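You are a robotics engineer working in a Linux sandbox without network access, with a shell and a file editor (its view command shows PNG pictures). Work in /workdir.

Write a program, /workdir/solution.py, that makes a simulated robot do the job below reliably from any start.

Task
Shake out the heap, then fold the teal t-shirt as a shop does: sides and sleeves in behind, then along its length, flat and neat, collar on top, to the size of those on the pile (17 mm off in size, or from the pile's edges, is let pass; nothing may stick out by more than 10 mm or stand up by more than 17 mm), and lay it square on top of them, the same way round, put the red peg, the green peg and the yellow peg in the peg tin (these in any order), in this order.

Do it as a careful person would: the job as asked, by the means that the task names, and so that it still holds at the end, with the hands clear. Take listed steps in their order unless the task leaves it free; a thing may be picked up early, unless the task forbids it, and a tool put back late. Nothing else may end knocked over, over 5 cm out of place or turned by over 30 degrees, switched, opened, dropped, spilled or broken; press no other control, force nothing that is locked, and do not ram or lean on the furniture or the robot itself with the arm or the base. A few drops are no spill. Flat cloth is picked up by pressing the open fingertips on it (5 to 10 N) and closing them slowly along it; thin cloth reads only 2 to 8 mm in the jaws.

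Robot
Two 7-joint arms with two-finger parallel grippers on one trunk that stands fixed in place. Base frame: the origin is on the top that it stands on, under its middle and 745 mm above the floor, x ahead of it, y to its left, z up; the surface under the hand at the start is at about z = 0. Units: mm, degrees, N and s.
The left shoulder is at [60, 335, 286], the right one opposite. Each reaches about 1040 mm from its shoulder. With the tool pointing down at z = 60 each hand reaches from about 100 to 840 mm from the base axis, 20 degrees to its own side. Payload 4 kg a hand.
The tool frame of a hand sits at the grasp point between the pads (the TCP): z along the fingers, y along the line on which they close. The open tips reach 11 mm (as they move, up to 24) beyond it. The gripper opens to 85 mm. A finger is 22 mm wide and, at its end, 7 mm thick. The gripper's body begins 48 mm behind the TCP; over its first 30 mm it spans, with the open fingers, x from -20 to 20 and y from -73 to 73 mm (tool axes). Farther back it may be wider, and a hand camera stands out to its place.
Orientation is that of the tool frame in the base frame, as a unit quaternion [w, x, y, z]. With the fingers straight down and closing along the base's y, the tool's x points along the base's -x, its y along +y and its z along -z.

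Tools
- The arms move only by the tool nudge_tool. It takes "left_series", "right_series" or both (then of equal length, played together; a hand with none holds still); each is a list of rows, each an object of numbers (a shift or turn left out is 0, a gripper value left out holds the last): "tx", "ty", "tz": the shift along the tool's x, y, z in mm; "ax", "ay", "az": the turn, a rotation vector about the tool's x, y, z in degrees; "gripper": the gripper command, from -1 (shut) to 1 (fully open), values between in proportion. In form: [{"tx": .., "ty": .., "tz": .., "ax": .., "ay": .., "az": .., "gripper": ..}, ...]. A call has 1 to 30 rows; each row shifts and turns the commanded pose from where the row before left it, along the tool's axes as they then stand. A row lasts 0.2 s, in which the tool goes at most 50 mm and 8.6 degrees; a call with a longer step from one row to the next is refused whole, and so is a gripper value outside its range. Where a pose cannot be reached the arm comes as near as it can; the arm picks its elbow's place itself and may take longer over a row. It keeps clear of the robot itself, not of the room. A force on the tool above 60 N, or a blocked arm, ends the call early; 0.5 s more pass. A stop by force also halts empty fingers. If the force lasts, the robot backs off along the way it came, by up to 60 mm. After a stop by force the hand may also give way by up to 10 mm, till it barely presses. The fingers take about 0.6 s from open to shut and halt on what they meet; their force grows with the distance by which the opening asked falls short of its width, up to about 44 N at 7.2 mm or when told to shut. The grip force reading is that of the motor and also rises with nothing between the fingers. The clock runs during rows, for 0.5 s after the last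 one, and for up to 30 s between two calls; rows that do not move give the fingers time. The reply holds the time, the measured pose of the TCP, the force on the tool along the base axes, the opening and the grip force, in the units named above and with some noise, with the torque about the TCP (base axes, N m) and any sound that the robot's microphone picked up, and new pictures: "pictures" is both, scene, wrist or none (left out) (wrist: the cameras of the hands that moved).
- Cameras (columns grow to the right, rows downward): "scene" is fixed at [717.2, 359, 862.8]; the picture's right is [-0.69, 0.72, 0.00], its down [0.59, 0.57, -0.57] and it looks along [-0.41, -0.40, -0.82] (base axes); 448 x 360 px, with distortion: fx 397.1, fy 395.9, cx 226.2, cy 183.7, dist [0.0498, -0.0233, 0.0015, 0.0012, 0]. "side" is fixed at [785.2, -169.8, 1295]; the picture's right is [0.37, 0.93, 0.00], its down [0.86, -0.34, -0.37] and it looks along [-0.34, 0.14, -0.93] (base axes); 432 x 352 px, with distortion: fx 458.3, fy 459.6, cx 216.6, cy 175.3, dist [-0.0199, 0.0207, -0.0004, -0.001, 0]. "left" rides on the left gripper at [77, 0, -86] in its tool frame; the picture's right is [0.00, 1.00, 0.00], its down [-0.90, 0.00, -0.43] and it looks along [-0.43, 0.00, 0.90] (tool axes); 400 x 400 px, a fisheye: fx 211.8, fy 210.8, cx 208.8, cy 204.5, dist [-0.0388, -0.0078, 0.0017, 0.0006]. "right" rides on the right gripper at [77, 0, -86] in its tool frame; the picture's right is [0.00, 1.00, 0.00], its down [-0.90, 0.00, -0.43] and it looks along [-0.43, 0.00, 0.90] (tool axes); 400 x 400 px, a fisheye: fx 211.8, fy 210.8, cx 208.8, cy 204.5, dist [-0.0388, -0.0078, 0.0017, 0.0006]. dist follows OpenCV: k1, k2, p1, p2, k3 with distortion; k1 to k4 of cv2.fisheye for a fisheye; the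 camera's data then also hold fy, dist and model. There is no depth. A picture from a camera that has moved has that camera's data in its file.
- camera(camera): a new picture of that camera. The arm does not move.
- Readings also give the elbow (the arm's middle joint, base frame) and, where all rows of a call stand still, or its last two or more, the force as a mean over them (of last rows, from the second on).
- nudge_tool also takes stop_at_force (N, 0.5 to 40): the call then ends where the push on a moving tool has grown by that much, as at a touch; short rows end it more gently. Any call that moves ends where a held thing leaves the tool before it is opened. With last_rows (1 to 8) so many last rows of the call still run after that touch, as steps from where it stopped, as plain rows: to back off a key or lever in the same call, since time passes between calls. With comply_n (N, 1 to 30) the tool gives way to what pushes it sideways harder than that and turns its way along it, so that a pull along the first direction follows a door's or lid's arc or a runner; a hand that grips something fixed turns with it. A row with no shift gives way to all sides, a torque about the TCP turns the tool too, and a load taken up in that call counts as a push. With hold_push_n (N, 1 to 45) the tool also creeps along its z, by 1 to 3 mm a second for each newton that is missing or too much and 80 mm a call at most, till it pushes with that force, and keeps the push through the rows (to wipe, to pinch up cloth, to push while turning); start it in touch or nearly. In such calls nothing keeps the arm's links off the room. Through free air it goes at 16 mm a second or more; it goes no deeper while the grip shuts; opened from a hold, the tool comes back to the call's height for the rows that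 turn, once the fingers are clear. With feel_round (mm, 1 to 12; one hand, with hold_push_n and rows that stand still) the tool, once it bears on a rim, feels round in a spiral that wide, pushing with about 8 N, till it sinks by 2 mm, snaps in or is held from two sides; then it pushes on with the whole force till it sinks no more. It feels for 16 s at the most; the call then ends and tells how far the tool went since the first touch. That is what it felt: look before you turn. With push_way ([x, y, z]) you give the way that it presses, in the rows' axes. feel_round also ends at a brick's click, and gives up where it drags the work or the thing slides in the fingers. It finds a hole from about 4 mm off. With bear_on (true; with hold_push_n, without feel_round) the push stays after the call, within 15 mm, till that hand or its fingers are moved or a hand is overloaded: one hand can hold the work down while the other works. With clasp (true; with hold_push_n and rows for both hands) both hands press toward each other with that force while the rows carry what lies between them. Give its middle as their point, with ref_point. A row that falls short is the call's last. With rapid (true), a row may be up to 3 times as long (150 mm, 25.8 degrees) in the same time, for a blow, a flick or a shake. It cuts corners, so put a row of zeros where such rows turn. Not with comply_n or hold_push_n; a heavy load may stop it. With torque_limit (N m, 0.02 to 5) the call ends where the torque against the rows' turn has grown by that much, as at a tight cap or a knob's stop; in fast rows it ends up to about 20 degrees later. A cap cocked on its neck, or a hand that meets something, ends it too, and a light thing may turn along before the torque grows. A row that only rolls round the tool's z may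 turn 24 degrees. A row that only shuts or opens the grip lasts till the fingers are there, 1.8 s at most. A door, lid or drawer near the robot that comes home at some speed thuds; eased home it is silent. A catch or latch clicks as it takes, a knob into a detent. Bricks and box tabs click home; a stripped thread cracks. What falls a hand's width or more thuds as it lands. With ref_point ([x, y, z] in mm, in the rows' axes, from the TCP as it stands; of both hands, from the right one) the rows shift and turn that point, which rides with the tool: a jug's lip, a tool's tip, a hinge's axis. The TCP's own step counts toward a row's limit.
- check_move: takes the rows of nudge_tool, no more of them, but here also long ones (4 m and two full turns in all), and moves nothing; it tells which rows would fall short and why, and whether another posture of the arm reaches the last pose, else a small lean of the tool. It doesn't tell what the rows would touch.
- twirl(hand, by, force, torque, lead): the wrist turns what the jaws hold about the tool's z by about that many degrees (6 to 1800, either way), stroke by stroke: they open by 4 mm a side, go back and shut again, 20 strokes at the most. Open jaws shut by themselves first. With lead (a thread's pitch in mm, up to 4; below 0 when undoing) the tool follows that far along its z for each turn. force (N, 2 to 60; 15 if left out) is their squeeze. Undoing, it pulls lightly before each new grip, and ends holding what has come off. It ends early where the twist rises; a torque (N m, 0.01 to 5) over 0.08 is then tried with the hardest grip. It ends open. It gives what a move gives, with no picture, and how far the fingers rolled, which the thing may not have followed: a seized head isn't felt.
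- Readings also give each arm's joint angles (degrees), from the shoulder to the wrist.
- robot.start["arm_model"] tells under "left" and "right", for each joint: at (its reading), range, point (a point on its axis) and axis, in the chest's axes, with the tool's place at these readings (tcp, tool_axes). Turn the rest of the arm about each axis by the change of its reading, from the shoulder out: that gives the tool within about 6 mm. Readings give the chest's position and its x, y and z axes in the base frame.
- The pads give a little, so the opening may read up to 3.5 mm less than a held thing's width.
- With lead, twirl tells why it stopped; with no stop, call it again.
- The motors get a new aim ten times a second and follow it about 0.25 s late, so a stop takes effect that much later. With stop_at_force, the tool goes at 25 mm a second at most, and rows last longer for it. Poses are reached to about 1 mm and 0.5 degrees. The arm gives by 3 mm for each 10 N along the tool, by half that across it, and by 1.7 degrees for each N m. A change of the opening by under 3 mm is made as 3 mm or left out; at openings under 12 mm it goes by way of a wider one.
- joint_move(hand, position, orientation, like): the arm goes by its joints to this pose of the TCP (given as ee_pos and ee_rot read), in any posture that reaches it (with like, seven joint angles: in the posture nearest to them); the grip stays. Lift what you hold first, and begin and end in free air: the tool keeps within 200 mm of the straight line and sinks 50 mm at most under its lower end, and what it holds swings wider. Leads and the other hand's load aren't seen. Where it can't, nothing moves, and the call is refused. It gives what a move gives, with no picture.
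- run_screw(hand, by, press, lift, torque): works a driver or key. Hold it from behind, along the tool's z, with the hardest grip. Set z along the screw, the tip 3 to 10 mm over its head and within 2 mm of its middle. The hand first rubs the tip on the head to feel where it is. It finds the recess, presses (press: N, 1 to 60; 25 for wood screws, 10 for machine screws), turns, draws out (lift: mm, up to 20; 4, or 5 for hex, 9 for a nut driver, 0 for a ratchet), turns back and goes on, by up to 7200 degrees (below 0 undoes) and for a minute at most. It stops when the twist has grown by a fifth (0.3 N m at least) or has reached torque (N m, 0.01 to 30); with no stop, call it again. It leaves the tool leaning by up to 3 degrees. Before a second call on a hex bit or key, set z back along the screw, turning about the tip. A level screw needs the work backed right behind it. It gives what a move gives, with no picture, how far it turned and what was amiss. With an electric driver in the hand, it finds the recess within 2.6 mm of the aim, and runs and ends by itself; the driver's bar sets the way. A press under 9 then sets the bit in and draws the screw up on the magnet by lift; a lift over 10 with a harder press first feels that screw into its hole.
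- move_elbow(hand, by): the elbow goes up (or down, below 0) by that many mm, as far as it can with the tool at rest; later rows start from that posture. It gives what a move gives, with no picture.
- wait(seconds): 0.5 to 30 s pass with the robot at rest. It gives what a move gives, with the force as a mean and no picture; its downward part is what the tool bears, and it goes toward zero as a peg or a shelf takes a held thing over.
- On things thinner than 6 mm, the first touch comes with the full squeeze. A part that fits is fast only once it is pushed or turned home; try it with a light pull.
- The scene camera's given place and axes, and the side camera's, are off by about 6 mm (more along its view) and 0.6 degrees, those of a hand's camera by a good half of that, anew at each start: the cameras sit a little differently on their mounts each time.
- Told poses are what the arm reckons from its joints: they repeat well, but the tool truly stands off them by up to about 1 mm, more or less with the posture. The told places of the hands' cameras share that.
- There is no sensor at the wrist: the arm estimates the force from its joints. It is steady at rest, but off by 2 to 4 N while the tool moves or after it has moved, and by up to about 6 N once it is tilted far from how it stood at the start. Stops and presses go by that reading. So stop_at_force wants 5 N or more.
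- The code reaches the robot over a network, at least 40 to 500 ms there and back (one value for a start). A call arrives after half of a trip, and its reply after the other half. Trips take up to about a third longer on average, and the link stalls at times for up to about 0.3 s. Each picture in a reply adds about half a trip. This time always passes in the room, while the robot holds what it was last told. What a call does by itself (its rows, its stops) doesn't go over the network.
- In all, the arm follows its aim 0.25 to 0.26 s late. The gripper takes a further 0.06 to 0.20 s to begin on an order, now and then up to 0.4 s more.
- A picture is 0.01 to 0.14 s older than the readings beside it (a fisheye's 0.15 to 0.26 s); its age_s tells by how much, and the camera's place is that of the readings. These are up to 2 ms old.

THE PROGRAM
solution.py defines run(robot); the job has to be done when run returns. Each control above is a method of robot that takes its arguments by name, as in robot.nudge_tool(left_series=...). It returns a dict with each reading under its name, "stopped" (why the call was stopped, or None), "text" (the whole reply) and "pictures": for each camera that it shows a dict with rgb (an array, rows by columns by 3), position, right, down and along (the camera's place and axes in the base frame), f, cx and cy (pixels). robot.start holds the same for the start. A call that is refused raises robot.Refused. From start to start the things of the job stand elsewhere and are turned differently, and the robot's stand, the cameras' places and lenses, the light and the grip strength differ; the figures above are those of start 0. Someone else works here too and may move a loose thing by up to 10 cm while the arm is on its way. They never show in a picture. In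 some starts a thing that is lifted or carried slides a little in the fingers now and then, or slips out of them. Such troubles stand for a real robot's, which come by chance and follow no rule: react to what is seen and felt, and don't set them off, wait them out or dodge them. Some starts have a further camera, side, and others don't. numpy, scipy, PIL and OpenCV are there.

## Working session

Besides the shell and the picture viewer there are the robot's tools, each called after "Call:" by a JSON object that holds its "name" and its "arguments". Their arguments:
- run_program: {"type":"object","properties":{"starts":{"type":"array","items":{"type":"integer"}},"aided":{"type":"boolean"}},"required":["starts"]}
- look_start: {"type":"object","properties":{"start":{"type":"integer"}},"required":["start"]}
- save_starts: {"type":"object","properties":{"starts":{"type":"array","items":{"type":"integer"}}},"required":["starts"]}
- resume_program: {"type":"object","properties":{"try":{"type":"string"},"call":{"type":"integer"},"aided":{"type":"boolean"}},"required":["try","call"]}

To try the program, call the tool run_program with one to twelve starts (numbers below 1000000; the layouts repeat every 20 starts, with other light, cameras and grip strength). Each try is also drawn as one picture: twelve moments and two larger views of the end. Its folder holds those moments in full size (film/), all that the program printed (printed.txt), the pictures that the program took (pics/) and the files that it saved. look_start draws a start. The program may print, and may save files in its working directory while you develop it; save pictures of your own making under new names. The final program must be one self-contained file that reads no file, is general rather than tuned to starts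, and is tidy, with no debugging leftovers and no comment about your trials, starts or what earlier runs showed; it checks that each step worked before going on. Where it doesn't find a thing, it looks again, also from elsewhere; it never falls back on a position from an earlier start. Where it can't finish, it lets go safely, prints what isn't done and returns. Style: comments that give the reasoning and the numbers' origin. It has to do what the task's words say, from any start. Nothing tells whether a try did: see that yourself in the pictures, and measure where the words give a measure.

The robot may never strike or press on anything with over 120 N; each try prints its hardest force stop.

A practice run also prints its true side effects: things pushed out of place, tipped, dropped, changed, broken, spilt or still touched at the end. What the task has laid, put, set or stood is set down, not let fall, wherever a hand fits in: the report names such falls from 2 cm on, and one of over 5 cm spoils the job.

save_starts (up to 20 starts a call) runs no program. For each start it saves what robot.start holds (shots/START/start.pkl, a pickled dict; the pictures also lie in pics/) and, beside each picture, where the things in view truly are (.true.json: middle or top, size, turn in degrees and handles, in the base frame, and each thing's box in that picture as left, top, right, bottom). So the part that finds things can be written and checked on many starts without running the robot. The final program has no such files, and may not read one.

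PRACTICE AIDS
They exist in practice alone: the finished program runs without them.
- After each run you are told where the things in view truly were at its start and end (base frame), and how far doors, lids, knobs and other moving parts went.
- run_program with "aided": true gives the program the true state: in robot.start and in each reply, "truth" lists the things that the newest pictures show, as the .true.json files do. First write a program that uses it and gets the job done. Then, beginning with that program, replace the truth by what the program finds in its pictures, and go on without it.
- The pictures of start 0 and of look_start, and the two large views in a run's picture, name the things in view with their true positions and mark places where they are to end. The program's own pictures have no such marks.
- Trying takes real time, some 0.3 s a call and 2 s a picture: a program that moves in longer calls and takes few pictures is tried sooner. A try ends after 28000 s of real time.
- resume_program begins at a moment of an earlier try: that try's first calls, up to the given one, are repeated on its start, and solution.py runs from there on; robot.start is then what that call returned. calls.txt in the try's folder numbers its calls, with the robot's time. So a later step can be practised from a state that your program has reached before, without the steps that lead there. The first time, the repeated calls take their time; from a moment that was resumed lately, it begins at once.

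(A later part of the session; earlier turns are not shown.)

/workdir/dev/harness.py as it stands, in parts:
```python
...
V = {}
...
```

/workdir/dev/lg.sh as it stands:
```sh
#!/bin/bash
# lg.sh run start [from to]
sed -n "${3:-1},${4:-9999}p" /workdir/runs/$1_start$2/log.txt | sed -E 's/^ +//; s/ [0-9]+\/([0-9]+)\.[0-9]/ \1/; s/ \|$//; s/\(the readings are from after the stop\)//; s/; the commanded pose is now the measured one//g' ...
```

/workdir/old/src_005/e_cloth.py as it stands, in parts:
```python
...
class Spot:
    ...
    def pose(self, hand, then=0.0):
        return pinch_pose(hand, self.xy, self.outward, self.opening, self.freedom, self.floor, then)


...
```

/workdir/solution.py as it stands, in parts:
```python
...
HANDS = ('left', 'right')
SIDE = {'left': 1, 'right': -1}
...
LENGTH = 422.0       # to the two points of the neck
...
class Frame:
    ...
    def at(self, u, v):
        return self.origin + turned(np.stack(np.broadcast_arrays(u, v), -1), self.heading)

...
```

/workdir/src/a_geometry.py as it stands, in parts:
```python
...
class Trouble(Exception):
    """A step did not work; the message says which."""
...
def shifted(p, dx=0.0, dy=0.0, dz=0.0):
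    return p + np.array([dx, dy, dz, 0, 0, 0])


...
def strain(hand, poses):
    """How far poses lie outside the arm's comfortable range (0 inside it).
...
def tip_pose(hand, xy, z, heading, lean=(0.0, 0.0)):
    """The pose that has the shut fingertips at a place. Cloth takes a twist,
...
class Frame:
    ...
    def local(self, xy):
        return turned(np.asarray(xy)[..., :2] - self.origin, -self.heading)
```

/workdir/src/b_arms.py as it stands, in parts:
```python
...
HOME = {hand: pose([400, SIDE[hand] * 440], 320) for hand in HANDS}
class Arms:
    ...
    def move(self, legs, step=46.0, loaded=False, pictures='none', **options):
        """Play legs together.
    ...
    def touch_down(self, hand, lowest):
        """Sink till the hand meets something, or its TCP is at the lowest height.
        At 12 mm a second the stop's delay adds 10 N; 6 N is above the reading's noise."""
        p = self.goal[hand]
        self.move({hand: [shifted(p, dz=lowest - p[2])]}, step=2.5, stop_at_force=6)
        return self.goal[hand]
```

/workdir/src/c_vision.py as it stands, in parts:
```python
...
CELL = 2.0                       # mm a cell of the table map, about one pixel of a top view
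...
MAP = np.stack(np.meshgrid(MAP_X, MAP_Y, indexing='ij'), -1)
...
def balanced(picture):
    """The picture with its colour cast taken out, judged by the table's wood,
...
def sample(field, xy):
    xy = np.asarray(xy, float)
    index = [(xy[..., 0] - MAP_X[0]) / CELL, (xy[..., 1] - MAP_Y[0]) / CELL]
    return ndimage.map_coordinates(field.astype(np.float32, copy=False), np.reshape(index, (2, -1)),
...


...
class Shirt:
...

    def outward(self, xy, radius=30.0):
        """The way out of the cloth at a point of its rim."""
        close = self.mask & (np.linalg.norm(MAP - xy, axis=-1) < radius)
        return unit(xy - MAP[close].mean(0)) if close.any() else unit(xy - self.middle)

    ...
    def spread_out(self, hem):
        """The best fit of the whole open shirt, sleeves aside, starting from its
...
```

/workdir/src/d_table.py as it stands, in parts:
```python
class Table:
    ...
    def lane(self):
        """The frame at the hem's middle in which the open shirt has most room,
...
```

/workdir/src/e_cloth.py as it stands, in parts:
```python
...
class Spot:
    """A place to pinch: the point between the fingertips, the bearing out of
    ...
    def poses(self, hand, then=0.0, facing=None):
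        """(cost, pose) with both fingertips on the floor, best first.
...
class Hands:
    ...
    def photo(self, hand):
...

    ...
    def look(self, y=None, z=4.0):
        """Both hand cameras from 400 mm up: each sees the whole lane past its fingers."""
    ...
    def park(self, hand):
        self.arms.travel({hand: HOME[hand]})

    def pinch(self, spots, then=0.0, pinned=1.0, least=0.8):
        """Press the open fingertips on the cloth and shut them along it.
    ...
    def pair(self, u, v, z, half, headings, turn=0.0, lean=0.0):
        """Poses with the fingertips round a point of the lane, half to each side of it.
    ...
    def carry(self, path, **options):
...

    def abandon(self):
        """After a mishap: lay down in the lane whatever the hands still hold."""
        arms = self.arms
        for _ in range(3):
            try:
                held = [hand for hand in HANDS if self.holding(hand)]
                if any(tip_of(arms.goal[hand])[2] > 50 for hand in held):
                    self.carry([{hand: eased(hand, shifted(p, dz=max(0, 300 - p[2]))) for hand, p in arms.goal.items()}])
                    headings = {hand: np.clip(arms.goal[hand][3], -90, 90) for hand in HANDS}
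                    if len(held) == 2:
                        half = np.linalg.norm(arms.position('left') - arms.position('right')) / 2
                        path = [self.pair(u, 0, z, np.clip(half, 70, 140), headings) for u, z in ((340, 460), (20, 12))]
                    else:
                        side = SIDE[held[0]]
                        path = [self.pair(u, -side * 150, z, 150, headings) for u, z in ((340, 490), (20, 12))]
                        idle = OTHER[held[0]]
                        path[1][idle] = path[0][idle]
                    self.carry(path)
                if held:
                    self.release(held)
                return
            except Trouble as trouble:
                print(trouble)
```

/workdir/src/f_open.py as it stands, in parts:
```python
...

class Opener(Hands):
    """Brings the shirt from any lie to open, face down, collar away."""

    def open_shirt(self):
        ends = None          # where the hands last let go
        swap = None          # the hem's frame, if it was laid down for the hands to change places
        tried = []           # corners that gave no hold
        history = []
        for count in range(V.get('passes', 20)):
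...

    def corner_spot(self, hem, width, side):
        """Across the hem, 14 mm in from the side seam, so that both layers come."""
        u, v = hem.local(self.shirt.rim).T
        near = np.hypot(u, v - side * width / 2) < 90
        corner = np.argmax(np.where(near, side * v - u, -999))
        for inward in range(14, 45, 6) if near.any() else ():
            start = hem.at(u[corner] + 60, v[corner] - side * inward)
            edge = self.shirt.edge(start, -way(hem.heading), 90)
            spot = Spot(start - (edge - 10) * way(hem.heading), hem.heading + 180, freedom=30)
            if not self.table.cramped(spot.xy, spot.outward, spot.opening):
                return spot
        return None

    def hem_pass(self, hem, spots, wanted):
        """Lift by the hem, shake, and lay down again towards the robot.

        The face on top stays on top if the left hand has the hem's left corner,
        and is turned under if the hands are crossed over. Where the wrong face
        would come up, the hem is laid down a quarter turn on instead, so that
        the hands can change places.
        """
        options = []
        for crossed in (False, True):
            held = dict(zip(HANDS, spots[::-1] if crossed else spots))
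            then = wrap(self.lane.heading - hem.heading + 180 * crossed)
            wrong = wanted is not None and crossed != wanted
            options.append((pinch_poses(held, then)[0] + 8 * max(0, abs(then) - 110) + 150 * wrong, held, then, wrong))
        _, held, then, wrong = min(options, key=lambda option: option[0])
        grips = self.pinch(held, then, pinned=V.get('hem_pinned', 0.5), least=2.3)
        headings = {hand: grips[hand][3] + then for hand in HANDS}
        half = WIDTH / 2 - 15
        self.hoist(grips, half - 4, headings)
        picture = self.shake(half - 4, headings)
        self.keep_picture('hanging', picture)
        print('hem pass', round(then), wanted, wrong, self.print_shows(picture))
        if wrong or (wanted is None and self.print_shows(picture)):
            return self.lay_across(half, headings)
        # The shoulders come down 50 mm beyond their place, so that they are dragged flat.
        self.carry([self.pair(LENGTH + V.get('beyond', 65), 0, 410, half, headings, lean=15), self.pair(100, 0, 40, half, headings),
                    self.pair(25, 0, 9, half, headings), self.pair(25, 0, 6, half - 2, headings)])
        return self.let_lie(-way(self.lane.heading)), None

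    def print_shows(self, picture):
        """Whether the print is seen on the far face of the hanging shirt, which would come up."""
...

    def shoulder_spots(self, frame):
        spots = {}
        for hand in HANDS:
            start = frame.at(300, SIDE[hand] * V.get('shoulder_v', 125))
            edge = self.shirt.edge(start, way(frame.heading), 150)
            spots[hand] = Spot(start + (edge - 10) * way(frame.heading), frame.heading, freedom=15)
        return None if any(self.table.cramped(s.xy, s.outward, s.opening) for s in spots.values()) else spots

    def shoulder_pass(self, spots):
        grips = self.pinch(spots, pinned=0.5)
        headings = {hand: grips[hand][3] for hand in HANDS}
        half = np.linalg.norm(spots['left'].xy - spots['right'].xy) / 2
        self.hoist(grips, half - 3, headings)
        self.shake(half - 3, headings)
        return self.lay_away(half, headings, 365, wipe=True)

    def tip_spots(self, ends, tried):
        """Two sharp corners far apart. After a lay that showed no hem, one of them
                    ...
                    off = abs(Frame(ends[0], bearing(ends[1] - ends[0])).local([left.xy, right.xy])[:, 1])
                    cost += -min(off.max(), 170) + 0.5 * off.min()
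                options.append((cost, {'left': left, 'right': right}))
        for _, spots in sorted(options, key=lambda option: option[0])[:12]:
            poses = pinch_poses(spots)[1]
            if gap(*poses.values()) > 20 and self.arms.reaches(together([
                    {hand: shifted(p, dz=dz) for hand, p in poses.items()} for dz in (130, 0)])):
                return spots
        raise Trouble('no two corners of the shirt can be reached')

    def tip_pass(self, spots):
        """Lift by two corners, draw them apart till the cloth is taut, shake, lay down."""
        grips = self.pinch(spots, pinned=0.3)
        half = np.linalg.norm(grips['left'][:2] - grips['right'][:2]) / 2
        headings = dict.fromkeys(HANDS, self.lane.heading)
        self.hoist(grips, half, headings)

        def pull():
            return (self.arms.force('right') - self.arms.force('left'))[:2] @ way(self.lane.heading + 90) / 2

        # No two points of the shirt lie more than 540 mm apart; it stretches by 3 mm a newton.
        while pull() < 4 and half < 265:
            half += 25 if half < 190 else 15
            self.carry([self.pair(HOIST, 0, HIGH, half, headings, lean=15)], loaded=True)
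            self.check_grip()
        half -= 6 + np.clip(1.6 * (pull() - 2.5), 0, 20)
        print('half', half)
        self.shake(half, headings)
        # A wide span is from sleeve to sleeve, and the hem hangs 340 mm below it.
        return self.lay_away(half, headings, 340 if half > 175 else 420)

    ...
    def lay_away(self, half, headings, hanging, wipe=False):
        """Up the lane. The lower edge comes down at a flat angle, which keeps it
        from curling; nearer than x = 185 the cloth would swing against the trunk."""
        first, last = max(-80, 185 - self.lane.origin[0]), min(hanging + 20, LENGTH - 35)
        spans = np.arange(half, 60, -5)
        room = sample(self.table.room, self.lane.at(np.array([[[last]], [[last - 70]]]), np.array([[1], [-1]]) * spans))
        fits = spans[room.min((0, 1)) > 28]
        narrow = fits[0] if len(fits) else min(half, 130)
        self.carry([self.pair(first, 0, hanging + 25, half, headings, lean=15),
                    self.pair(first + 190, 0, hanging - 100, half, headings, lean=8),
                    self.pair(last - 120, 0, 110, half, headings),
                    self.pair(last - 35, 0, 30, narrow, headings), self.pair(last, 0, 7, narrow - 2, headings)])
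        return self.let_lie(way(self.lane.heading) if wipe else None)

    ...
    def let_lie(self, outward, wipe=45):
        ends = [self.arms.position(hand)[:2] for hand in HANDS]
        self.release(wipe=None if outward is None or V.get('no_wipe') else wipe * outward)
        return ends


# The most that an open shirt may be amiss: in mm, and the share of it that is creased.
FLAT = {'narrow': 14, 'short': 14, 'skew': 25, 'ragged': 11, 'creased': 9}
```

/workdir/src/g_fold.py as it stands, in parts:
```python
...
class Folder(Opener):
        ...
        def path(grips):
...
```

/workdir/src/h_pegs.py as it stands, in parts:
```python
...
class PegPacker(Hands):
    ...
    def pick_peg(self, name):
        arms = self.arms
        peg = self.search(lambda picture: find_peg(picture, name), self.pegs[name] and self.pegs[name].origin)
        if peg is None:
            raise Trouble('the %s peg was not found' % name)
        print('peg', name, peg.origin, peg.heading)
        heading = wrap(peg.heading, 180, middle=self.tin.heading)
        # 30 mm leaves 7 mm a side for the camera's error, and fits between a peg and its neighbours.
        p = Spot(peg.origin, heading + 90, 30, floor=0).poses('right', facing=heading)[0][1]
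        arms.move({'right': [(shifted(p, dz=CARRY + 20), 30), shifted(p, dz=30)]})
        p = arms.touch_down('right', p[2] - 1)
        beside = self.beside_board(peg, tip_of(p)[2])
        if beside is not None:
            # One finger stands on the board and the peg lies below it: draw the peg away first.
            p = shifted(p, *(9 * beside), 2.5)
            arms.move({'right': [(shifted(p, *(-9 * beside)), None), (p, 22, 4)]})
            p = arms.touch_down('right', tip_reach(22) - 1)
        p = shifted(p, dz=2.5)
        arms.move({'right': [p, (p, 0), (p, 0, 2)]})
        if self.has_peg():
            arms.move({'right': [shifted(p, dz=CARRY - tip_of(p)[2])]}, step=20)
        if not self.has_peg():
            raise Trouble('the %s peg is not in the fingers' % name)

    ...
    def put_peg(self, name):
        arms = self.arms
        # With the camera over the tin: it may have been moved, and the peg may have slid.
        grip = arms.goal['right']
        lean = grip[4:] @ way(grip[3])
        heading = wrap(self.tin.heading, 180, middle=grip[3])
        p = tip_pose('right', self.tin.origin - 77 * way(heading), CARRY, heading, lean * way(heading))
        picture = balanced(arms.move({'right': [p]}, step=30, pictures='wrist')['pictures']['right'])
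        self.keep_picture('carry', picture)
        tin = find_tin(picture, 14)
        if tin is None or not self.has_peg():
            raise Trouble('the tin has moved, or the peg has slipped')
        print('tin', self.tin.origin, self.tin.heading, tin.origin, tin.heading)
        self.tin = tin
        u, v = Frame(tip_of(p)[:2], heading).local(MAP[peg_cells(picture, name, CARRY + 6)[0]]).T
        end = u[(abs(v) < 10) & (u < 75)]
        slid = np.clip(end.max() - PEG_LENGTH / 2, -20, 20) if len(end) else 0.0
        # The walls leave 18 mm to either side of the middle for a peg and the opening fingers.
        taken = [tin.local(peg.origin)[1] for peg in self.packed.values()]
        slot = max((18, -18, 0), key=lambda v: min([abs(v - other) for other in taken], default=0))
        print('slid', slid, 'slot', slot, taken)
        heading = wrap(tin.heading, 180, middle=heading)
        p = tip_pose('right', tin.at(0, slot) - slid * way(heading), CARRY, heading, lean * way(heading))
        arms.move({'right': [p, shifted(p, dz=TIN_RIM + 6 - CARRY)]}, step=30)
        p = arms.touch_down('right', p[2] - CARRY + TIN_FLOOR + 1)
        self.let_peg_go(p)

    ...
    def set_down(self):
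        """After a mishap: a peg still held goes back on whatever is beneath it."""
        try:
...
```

View /workdir/start0/pics/000_scene.png

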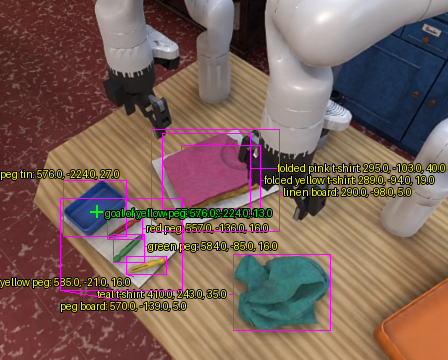

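View /workdir/view/a.png

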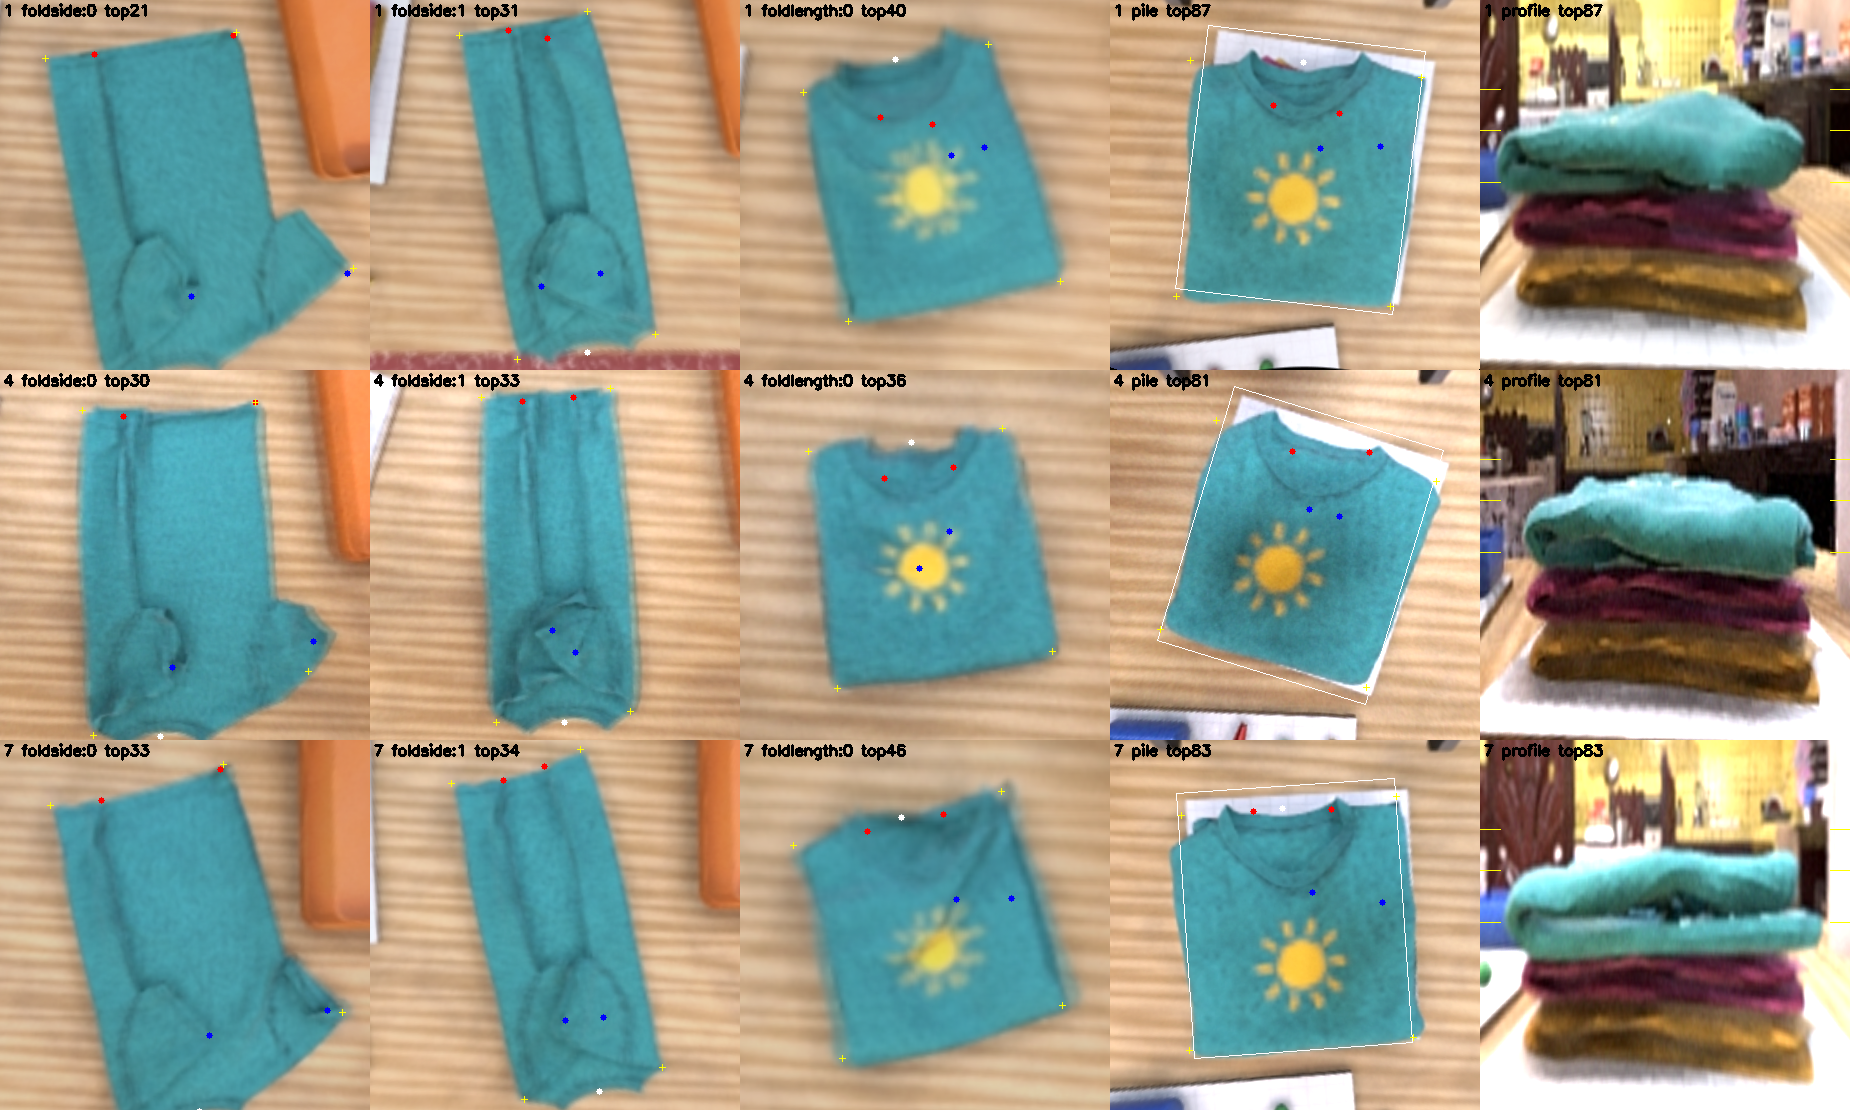

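```bash
cd /workdir && python3 - <<'EOF'
import re
p='src/f_open.py'; s=open(p).read()
a=s.index("class Opener"); b=s.index("    def corner_spot")
s=s[:a].rstrip('\n')+'''
PASSES = 20          # shakes at most, in one attempt

# The most that an open shirt may be amiss: in mm, and the percentage of it that is creased.
FLAT = {'narrow': 14, 'short': 14, 'skew': 25, 'ragged': 11, 'creased': 9}


class Opener(Hands):
    """Brings the shirt from any lie to open, face down, collar away."""

    def open_shirt(self):
        """Lift, shake and lay down till the shirt lies flat; gives its frame.
        Each pass frees the end that hangs, and keeps the folds of the end that it holds."""
        ends = None          # where the hands last let go
        swap = None          # the hem's frame, if it was laid down for the hands to change places
        tried = []           # corners that gave no hold
        history = []
        for count in range(PASSES):
            shirt = self.find_shirt()
            hem, width, miss = shirt.hem(swap)
            frame, faults = shirt.spread_out(hem)
            whole = miss < 7 and faults['short'] < 70
            ready = whole and not shirt.shows_print() and self.in_lane(frame)
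            # A small fault that many passes have not cured is let pass.
            if ready and all(faults[name] < limit * (1 + 0.15 * max(0, count - 7)) for name, limit in FLAT.items()):
                return frame
            try:
                spots = [self.corner_spot(hem, width, side) for side in (1, -1)]
                if self.table.tall[shirt.mask].mean() > 0.25:
                    history.append('fetch')
                    ends = swap = None
                    self.fetch()
                elif ready and history[-1:] == ['hem'] and self.shoulder_spots(frame):
                    history.append('shoulders')
                    ends, swap = self.shoulder_pass(self.shoulder_spots(frame)), None
                elif all(spots) and miss < (14 if swap else 6.5) and history[-4:] != ['hem'] * 4:
                    history.append('hem')
                    crossed = shirt.shows_print() if whole else None
                    if swap:
                        crossed = np.linalg.norm(spots[0].xy - ends[0]) < np.linalg.norm(spots[1].xy - ends[0])
                    ends, swap = self.hem_pass(hem, spots, crossed)
                else:
                    history.append('tips')
                    spots = self.tip_spots(ends, tried) if len(tried) < 8 else {}
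                    tried += [spot.xy for spot in spots.values()]
                    ends, swap, tried = self.tip_pass(spots) if spots else self.fetch(), None, []
            except Trouble as trouble:
                print('Trying again:', trouble)
                if not isinstance(trouble, Missed):
                    ends = swap = None
                self.abandon()
        raise Trouble('the shirt would not lie open')

    def find_shirt(self):
        """Over the lane, then to both sides of it. Even in a tight heap it covers 150 cm2."""
        for y in (None, 280, -280):
            self.look(y)
            if self.shirt.area > 15000:
                return self.shirt
        raise Trouble('the teal shirt was not found')

    def in_lane(self, frame):
        """Near its place, and with the shoulders far enough on the table to be pinched."""
        ends = self.lane.local(frame.at([0, LENGTH], 0))
        return (abs(ends[:, 1]).max() < 50 and abs(ends[0, 0]) < 55
                and sample(self.table.room, frame.at(LENGTH - 15, [-72, 72])).min() > 8)

    def fetch(self):
        """Bring the shirt to the lane with one hand, when it lies on other things or
        offers no two corners. It is taken well inside its rim, at whatever height it is felt."""
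        arms, shirt = self.arms, self.shirt
        inner = MAP[shirt.depth > min(32, shirt.depth.max() - 3)]
        hand = HANDS[int(shirt.middle[1] < 0)]
        cost = (np.linalg.norm(inner - self.lane.at(0, 0), axis=1)
                + 5 * strain(hand, np.array([pose(xy, 60) for xy in inner])))
        spot = Spot(inner[cost.argmin()], 90)
        self.park(OTHER[hand])
        p = spot.poses(hand)[0][1]
        arms.move({hand: [(shifted(p, dz=200), spot.opening), shifted(p, dz=110)]})
        spot.floor += max(0, arms.touch_down(hand, p[2])[2] - p[2] - 1)
        p = self.pinch({hand: spot}, pinned=0)[hand]
        arms.move({hand: [shifted(p, dz=60), tip_pose(hand, spot.xy, 480, p[3])]}, step=30)
        self.abandon()

'''+s[b:]
s=s.replace("pinned=V.get('hem_pinned', 0.5)","pinned=0.5")
s=s.replace("""        self.keep_picture('hanging', picture)
        print('hem pass', round(then), wanted, wrong, self.print_shows(picture))
""","")
s=s.replace("""        # The shoulders come down 50 mm beyond their place, so that they are dragged flat.
        self.carry([self.pair(LENGTH + V.get('beyond', 65), 0, 410, half, headings, lean=15), self.pair(100, 0, 40, half, headings),
                    self.pair(25, 0, 9, half, headings), self.pair(25, 0, 6, half - 2, headings)])
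""","""        # The shoulders come down beyond their place, so that they are dragged flat; the wipe drags 30 mm more.
        self.carry([self.pair(LENGTH + 65, 0, 410, half, headings, lean=15), self.pair(120, 0, 40, half, headings),
                    self.pair(45, 0, 9, half, headings), self.pair(45, 0, 6, half - 2, headings)])
""")
s=s.replace("V.get('shoulder_v', 125)","125")
s=s.replace("        raise Trouble('no two corners of the shirt can be reached')\n","        return {}\n")
s=s.replace("        print('half', half)\n","")
s=s.replace("min(hanging + 20, LENGTH - 35)","min(hanging + 20, LENGTH - 55)")
s=s.replace("None if outward is None or V.get('no_wipe') else","None if outward is None else")
s=s[:s.index("\n\n# The most that an open shirt may be amiss: in mm, and the share")]
open(p,'w').write(s)

p='src/c_vision.py'; s=open(p).read()
s=s.replace('''    def outward(self, xy, radius=30.0):''','''    def shows_print(self):
        """The print's disc alone covers 15 cm2."""
        return self.print.sum() * CELL ** 2 > 500

    def outward(self, xy, radius=30.0):''')
open(p,'w').write(s)

p='src/e_cloth.py'; s=open(p).read()
s=s.replace("""                        path = [self.pair(u, -side * 150, z, 150, headings) for u, z in ((340, 490), (20, 12))]
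                        idle = OTHER[held[0]]
                        path[1][idle] = path[0][idle]
""","""                        path = [dict(self.pair(u, -side * 150, z, 150, headings), **{idle: shifted(HOME[idle], dz=100)})
                                for u, z in ((120, 500), (340, 490), (20, 12))]
""").replace("""                        side = SIDE[held[0]]
""","""                        side, idle = SIDE[held[0]], OTHER[held[0]]
""").replace("""            except Trouble as trouble:
                print(trouble)
""","""            except Trouble as trouble:
                print('Trying again:', trouble)
""")
open(p,'w').write(s)

p='src/h_pegs.py'; s=open(p).read()
s=s.replace("        print('peg', name, peg.origin, peg.heading)\n","")
s=s.replace("""        picture = balanced(arms.move({'right': [p]}, step=30, pictures='wrist')['pictures']['right'])
        self.keep_picture('carry', picture)
""","""        arms.move({'right': [p]}, step=30, pictures='wrist')
        picture = self.photo('right')
""")
s=s.replace("        print('tin', self.tin.origin, self.tin.heading, tin.origin, tin.heading)\n","")
s=s.replace("        print('slid', slid, 'slot', slot, taken)\n","")
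s=s.replace("""            p = shifted(p, *(9 * beside), 2.5)
            arms.move({'right': [(shifted(p, *(-9 * beside)), None), (p, 22, 4)]})
""","""            p = shifted(p, dz=2.5)
            arms.move({'right': [p, (shifted(p, *(14 * beside)), 22, 5)]})
""")
s=s.replace("""        p = shifted(p, dz=2.5)
        arms.move({'right': [p, (p, 0), (p, 0, 2)]})""","""        p = shifted(p, dz=2.5)
        arms.move({'right': [p, (p, 0), (p, 0, 2)]})""")
s=s.replace("                print(trouble)\n                self.set_down()","                print('Trying again:', trouble)\n                self.set_down()")
open(p,'w').write(s)
EOF
grep -n "beside" -B3 -A8 runs/00[67]_start*/log.txt | head -5; grep -l "not in the fingers" runs/00[67]*/log.txt; cat /tmp/st.py | head -40
```

```text
runs/006_start0/log.txt
runs/006_start11/log.txt
runs/006_start7/log.txt
runs/007_start2/log.txt
import sys
sys.path[:0]=['/workdir/dev']
from lays import *
import time
def relief(pictures, grid, levels):
    scores=[]
    for z in levels:
        fine=[]
        for p in pictures:
            rgb,valid=flatten(p,z,grid)
            g=np.log(rgb.astype(np.float32).sum(-1)+20)
            d=cv2.GaussianBlur(g,(0,0),0.9)-cv2.GaussianBlur(g,(0,0),4)
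            d/=np.sqrt(cv2.GaussianBlur(d*d,(0,0),4)+1e-5)
            fine.append(d*valid)
        s=sum(fine); pair=(s*s-sum(f*f for f in fine))/(len(fine)*(len(fine)-1))
        scores.append(cv2.GaussianBlur(pair,(0,0),6))
    scores=ndimage.gaussian_filter1d(np.array(scores),1,axis=0)
    return levels[scores.argmax(0)],scores.max(0)
ims=[]
for s in (1,2,3,4,5,6,7,9,12):
  for tag,z0 in (('pile',51),('tablestereo',0)):
    d=pickle.load(open(load(f'runs/008_start{s}/snap*_{tag}.pkl')[0],'rb')); F=Frame(*d['F']); t=d['truth']['teal t-shirt']
    g=F.at(*np.meshgrid(np.arange(-130,130,1.),np.arange(-120,120,1.),indexing='ij'))
    t0=time.time(); ps=[balanced(p) for p in d['pictures']]; H,Q=relief(ps,g,np.arange(z0-6,z0+60,1.))
    m=agreed([flatten(p,z0+25,g) for p in ps],lambda rgb:coloured(rgb,'teal')); m=ndimage.binary_erosion(ndimage.binary_fill_holes(m),iterations=10)
    Hs=ndimage.median_filter(H,11)
    print(s,tag,'true',t['top_z'],'max',Hs[m].max(),'p99',np.percentile(Hs[m],99),'p95',np.percentile(Hs[m],95),'median',np.median(Hs[m]),'q',np.percentile(Q[m],[5,50]).round(2),round(time.time()-t0,1))
    im=cv2.applyColorMap(np.clip((Hs-z0)*255/50,0,255).astype(np.uint8),cv2.COLORMAP_TURBO); im[~m]//=3; cv2.putText(im,f'{s} {tag}',(3,15),0,.5,(255,255,255)); ims.append(im)
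cv2.imwrite('view/a.png',grid(ims,6,240,260))
```

```bash
cd /workdir && for r in "006 0" "006 7" "006 11" "007 2"; do set -- $r; n=$(grep -n "not in the fingers" runs/$1_start$2/log.txt | head -1 | cut -d: -f1); echo "== $r"; dev/lg.sh $1 $2 $((n-9)) $((n+14)) | sed -E 's/L\[[^R]*R/R/' | cut -c1-170; done; sed -n '/def pick_peg/,/def put_peg/p' src/h_pegs.py
```

```text
== 006 0
#53 83 let_peg_go n6 R[578,-232,111] w24.5 f[1,-2,1] j[15,55,4] e603
#54 85 view_from_above n4 R[517,-216,155] w85.1 f[1,-1,0] j[19,55,-3] e645
SNAP 10 pegview False
#55 88 view_from_above n5 R[529,-76,155] w85.1 f[0,-1,1] j[17,62,-19] e613
SNAP 11 pegview False
peg green [589.2 -75.7] 4.519129785078505
#56 90 pick_peg n4 R[590,-76,54] w30.4 f[1,1,2] j[14,55,-12] e543
#57 93 touch_down n13 R[590,-76,42] w30.4 f[0,0,1] j[13,54,-12] e538 STOP stopped in row 7 (right hand): the force on the tool changed by as much as was asked; the comman
#58 94 pick_peg n4 R[591,-75,49] w0.0 f[1,1,7] j[13,54,-12] e541
the green peg is not in the fingers
#59 96 let_peg_go n6 R[589,-76,117] w23.9 f[0,-2,0] j[14,63,-13] e570
#60 99 view_from_above n5 R[519,-214,154] w85.1 f[1,1,1] j[15,55,-5] e644
SNAP 12 pegview False
#61 103 view_from_above n5 R[527,-76,154] w85.1 f[0,0,1] j[16,61,-20] e615
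SNAP 13 pegview False
peg green [587.2 -75.2] 4.523785492867118
#62 105 pick_peg n4 R[587,-76,55] w30.4 f[2,0,0] j[13,55,-13] e545
#63 108 touch_down n13 R[588,-76,34] w30.4 f[1,-1,2] j[13,53,-13] e534 STOP stopped in row 12 (right hand): the force on the tool changed by as much as was asked; the com
#64 110 pick_peg n4 R[587,-75,36] w14.8 f[2,0,-1] j[13,53,-13] e535
#65 112 pick_peg n3 R[588,-76,85] w14.8 f[1,0,-1] j[13,59,-14] e558
#66 114 put_peg n6 R[502,-221,84] w14.8 f[1,-1,1] j[11,42,1] e627
SNAP 14 carry False
tin [ 578.4 -213.7] 4.763646602630615 [ 577.9 -214.6] 4.5739264488220215
slid -1.7995349106445602 slot 0 [23.2603130526248, -11.46717774227779]
== 006 7
SNAP 4 pegview False
#35 37 view_from_above n4 R[603,-148,154] w85.1 f[1,0,-1] j[22,67,-7] e587
SNAP 5 pegview False
peg red [ 664.8 -144. ] 86.92936047833828
#36 41 pick_peg n14 R[665,-145,54] w30.1 f[0,0,0] j[1,62,70] e513
#37 45 touch_down n13 R[666,-145,33] w30.1 f[0,0,1] j[1,60,70] e502 STOP stopped in row 12 (right hand): the force on the tool changed by as much as was asked; the comman
#38 46 pick_peg n5 R[674,-145,36] w22.0 f[0,0,2] j[1,61,70] e497
#39 48 touch_down n6 R[674,-145,36] w22.0 f[1,-1,1] j[0,61,70] e496 STOP stopped in row 4 (right hand): the force on the tool changed by as much as was asked; the command
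#40 49 pick_peg n4 R[675,-145,40] w0.0 f[1,0,3] j[0,62,70] e498
the red peg is not in the fingers
#41 52 let_peg_go n6 R[674,-145,108] w23.9 f[0,-1,1] j[0,70,70] e527
#42 55 view_from_above n14 R[530,-264,155] w85.1 f[2,-1,0] j[22,56,4] e642
SNAP 6 pegview False
#43 59 view_from_above n5 R[520,-122,155] w85.1 f[1,-1,-1] j[21,60,-12] e627
SNAP 7 pegview False
peg green [ 579.  -117.5] 1.1983208973685957
#44 61 pick_peg n4 R[580,-117,54] w30.8 f[1,2,1] j[18,52,-8] e557
#45 64 touch_down n13 R[579,-117,33] w30.8 f[0,-1,0] j[17,50,-8] e547 STOP stopped in row 12 (right hand): the force on the tool changed by as much as was asked; the comm
#46 65 pick_peg n4 R[579,-116,36] w14.8 f[1,0,0] j[17,50,-8] e548
#47 67 pick_peg n3 R[579,-117,85] w14.8 f[0,0,0] j[18,56,-9] e572
#48 68 put_peg n6 R[513,-270,85] w14.8 f[0,-1,-1] j[16,43,9] e625
SNAP 8 carry False
tin [ 589.5 -265.4] 3.4682233333587646 [ 589.2 -263.6] 4.763627529144287
slid -3.208142344957345 slot 18 []
== 006 11
SNAP 7 pegview False
#45 64 view_from_above n6 R[569,-254,155] w85.2 f[-1,0,0] j[3,59,-7] e627
SNAP 8 pegview False
peg yellow [ 630.  -236.4] 0.8825694098763277
#46 66 pick_peg n4 R[631,-236,55] w30.0 f[0,2,0] j[2,53,-6] e552
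#47 69 touch_down n13 R[630,-236,33] w30.0 f[0,1,0] j[2,51,-6] e542 STOP stopped in row 12 (right hand): the force on the tool changed by as much as was asked; the comman
#48 71 pick_peg n5 R[631,-227,36] w22.0 f[0,1,0] j[2,52,-7] e541
#49 72 touch_down n5 R[630,-227,34] w22.0 f[-1,0,1] j[2,51,-8] e541 STOP stopped in row 4 (right hand): the force on the tool changed by as much as was asked; the command
#50 78 pick_peg n4 R[631,-226,39] w0.0 f[0,1,5] j[2,52,-8] e543
the yellow peg is not in the fingers
#51 81 let_peg_go n6 R[631,-227,108] w24.0 f[0,0,-1] j[2,60,-8] e573
#52 83 view_from_above n8 R[551,-475,156] w85.2 f[0,1,1] j[3,58,19] e629
SNAP 9 pegview False
#53 87 view_from_above n5 R[599,-344,154] w85.2 f[0,2,0] j[3,62,2] e614
SNAP 10 pegview False
peg green [ 658.9 -337.3] 165.09526917495302
#54 90 pick_peg n4 R[659,-336,54] w30.0 f[-2,0,-1] j[6,56,-10] e537
#55 93 touch_down n13 R[659,-335,33] w30.4 f[-1,1,2] j[6,54,-10] e527 STOP stopped in row 11 (right hand): the force on the tool changed by as much as was asked; the comm
#56 94 pick_peg n4 R[659,-336,36] w14.8 f[0,2,0] j[6,54,-10] e528
#57 96 pick_peg n3 R[659,-335,84] w14.8 f[-1,0,0] j[6,60,-10] e550
#58 98 put_peg n7 R[535,-480,86] w14.8 f[-1,2,0] j[0,47,21] e610
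SNAP 11 carry False
tin [ 611.  -475.9] 2.7263386249542236 [ 611.5 -474.2] 2.602564573287964
slid 1.0350187202457164 slot -18 [14.994190319644376]
== 007 2
#43 63 let_peg_go n6 R[601,-477,110] w23.5 f[1,0,0] j[6,59,13] e585
#44 65 view_from_above n4 R[540,-496,155] w85.3 f[1,0,0] j[5,58,22] e631
SNAP 7 pegview False
#45 69 view_from_above n6 R[559,-307,155] w85.3 f[0,0,1] j[4,58,0] e634
SNAP 8 pegview False
peg yellow [ 619.  -294.7] 174.0070909823181
#46 71 pick_peg n4 R[620,-294,54] w30.4 f[2,0,0] j[5,51,-6] e562
#47 73 touch_down n13 R[620,-294,45] w30.4 f[1,0,1] j[5,50,-6] e557 STOP stopped in row 7 (right hand): the force on the tool changed by as much as was asked; the command
#48 75 pick_peg n4 R[619,-294,48] w0.0 f[1,0,0] j[5,50,-6] e559
the yellow peg is not in the fingers
#49 77 let_peg_go n6 R[619,-295,119] w23.9 f[0,0,0] j[5,59,-6] e590
#50 80 view_from_above n6 R[542,-493,154] w85.3 f[2,0,1] j[4,58,21] e630
SNAP 9 pegview False
#51 83 view_from_above n4 R[550,-373,155] w85.3 f[2,0,0] j[3,56,7] e638
SNAP 10 pegview False
peg green [ 610.1 -367.4] 12.092374191906753
#52 86 pick_peg n4 R[610,-369,54] w30.9 f[0,-1,1] j[0,49,16] e568
#53 89 touch_down n13 R[610,-370,33] w30.9 f[-1,-1,3] j[0,47,16] e557 STOP stopped in row 11 (right hand): the force on the tool changed by as much as was asked; the comm
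#54 91 pick_peg n4 R[610,-369,35] w14.7 f[0,0,1] j[0,47,16] e559
#55 92 pick_peg n3 R[610,-369,84] w14.7 f[1,0,-1] j[0,54,16] e581
#56 94 put_peg n5 R[526,-487,84] w14.7 f[1,0,0] j[4,46,16] e612
SNAP 11 carry False
tin [ 601.9 -494.1] -5.710593223571777 [ 600.6 -495.8] -6.3401780128479
slid 0.45729678506663163 slot -18 [16.459012511831816]
    def pick_peg(self, name):
        arms = self.arms
        peg = self.search(lambda picture: find_peg(picture, name), self.pegs[name] and self.pegs[name].origin)
        if peg is None:
            raise Trouble('the %s peg was not found' % name)
        heading = wrap(peg.heading, 180, middle=self.tin.heading)
        # 30 mm leaves 7 mm a side for the camera's error, and fits between a peg and its neighbours.
        p = Spot(peg.origin, heading + 90, 30, floor=0).poses('right', facing=heading)[0][1]
        arms.move({'right': [(shifted(p, dz=CARRY + 20), 30), shifted(p, dz=30)]})
        p = arms.touch_down('right', p[2] - 1)
        beside = self.beside_board(peg, tip_of(p)[2])
        if beside is not None:
            # One finger stands on the board and the peg lies below it: draw the peg away first.
            p = shifted(p, dz=2.5)
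            arms.move({'right': [p, (shifted(p, *(14 * beside)), 22, 5)]})
            p = arms.touch_down('right', tip_reach(22) - 1)
        p = shifted(p, dz=2.5)
        arms.move({'right': [p, (p, 0), (p, 0, 2)]})
        if self.has_peg():
            arms.move({'right': [shifted(p, dz=CARRY - tip_of(p)[2])]}, step=20)
        if not self.has_peg():
            raise Trouble('the %s peg is not in the fingers' % name)

    def beside_board(self, peg, floor):
        """If the fingers stopped on the 9 mm board though the peg has bare wood
        on one side: the way to that side."""
        rgb, _ = flatten(self.picture, 5)
        wood = [sample(wooden(rgb), peg.at(np.arange(-10, 11, 4.0), side * 13)).mean() for side in (1, -1)]
        if floor > 5 and max(wood) > 0.7:
            return way(peg.heading + (90 if wood[0] > wood[1] else -90))
        return None

    def put_peg(self, name):
```

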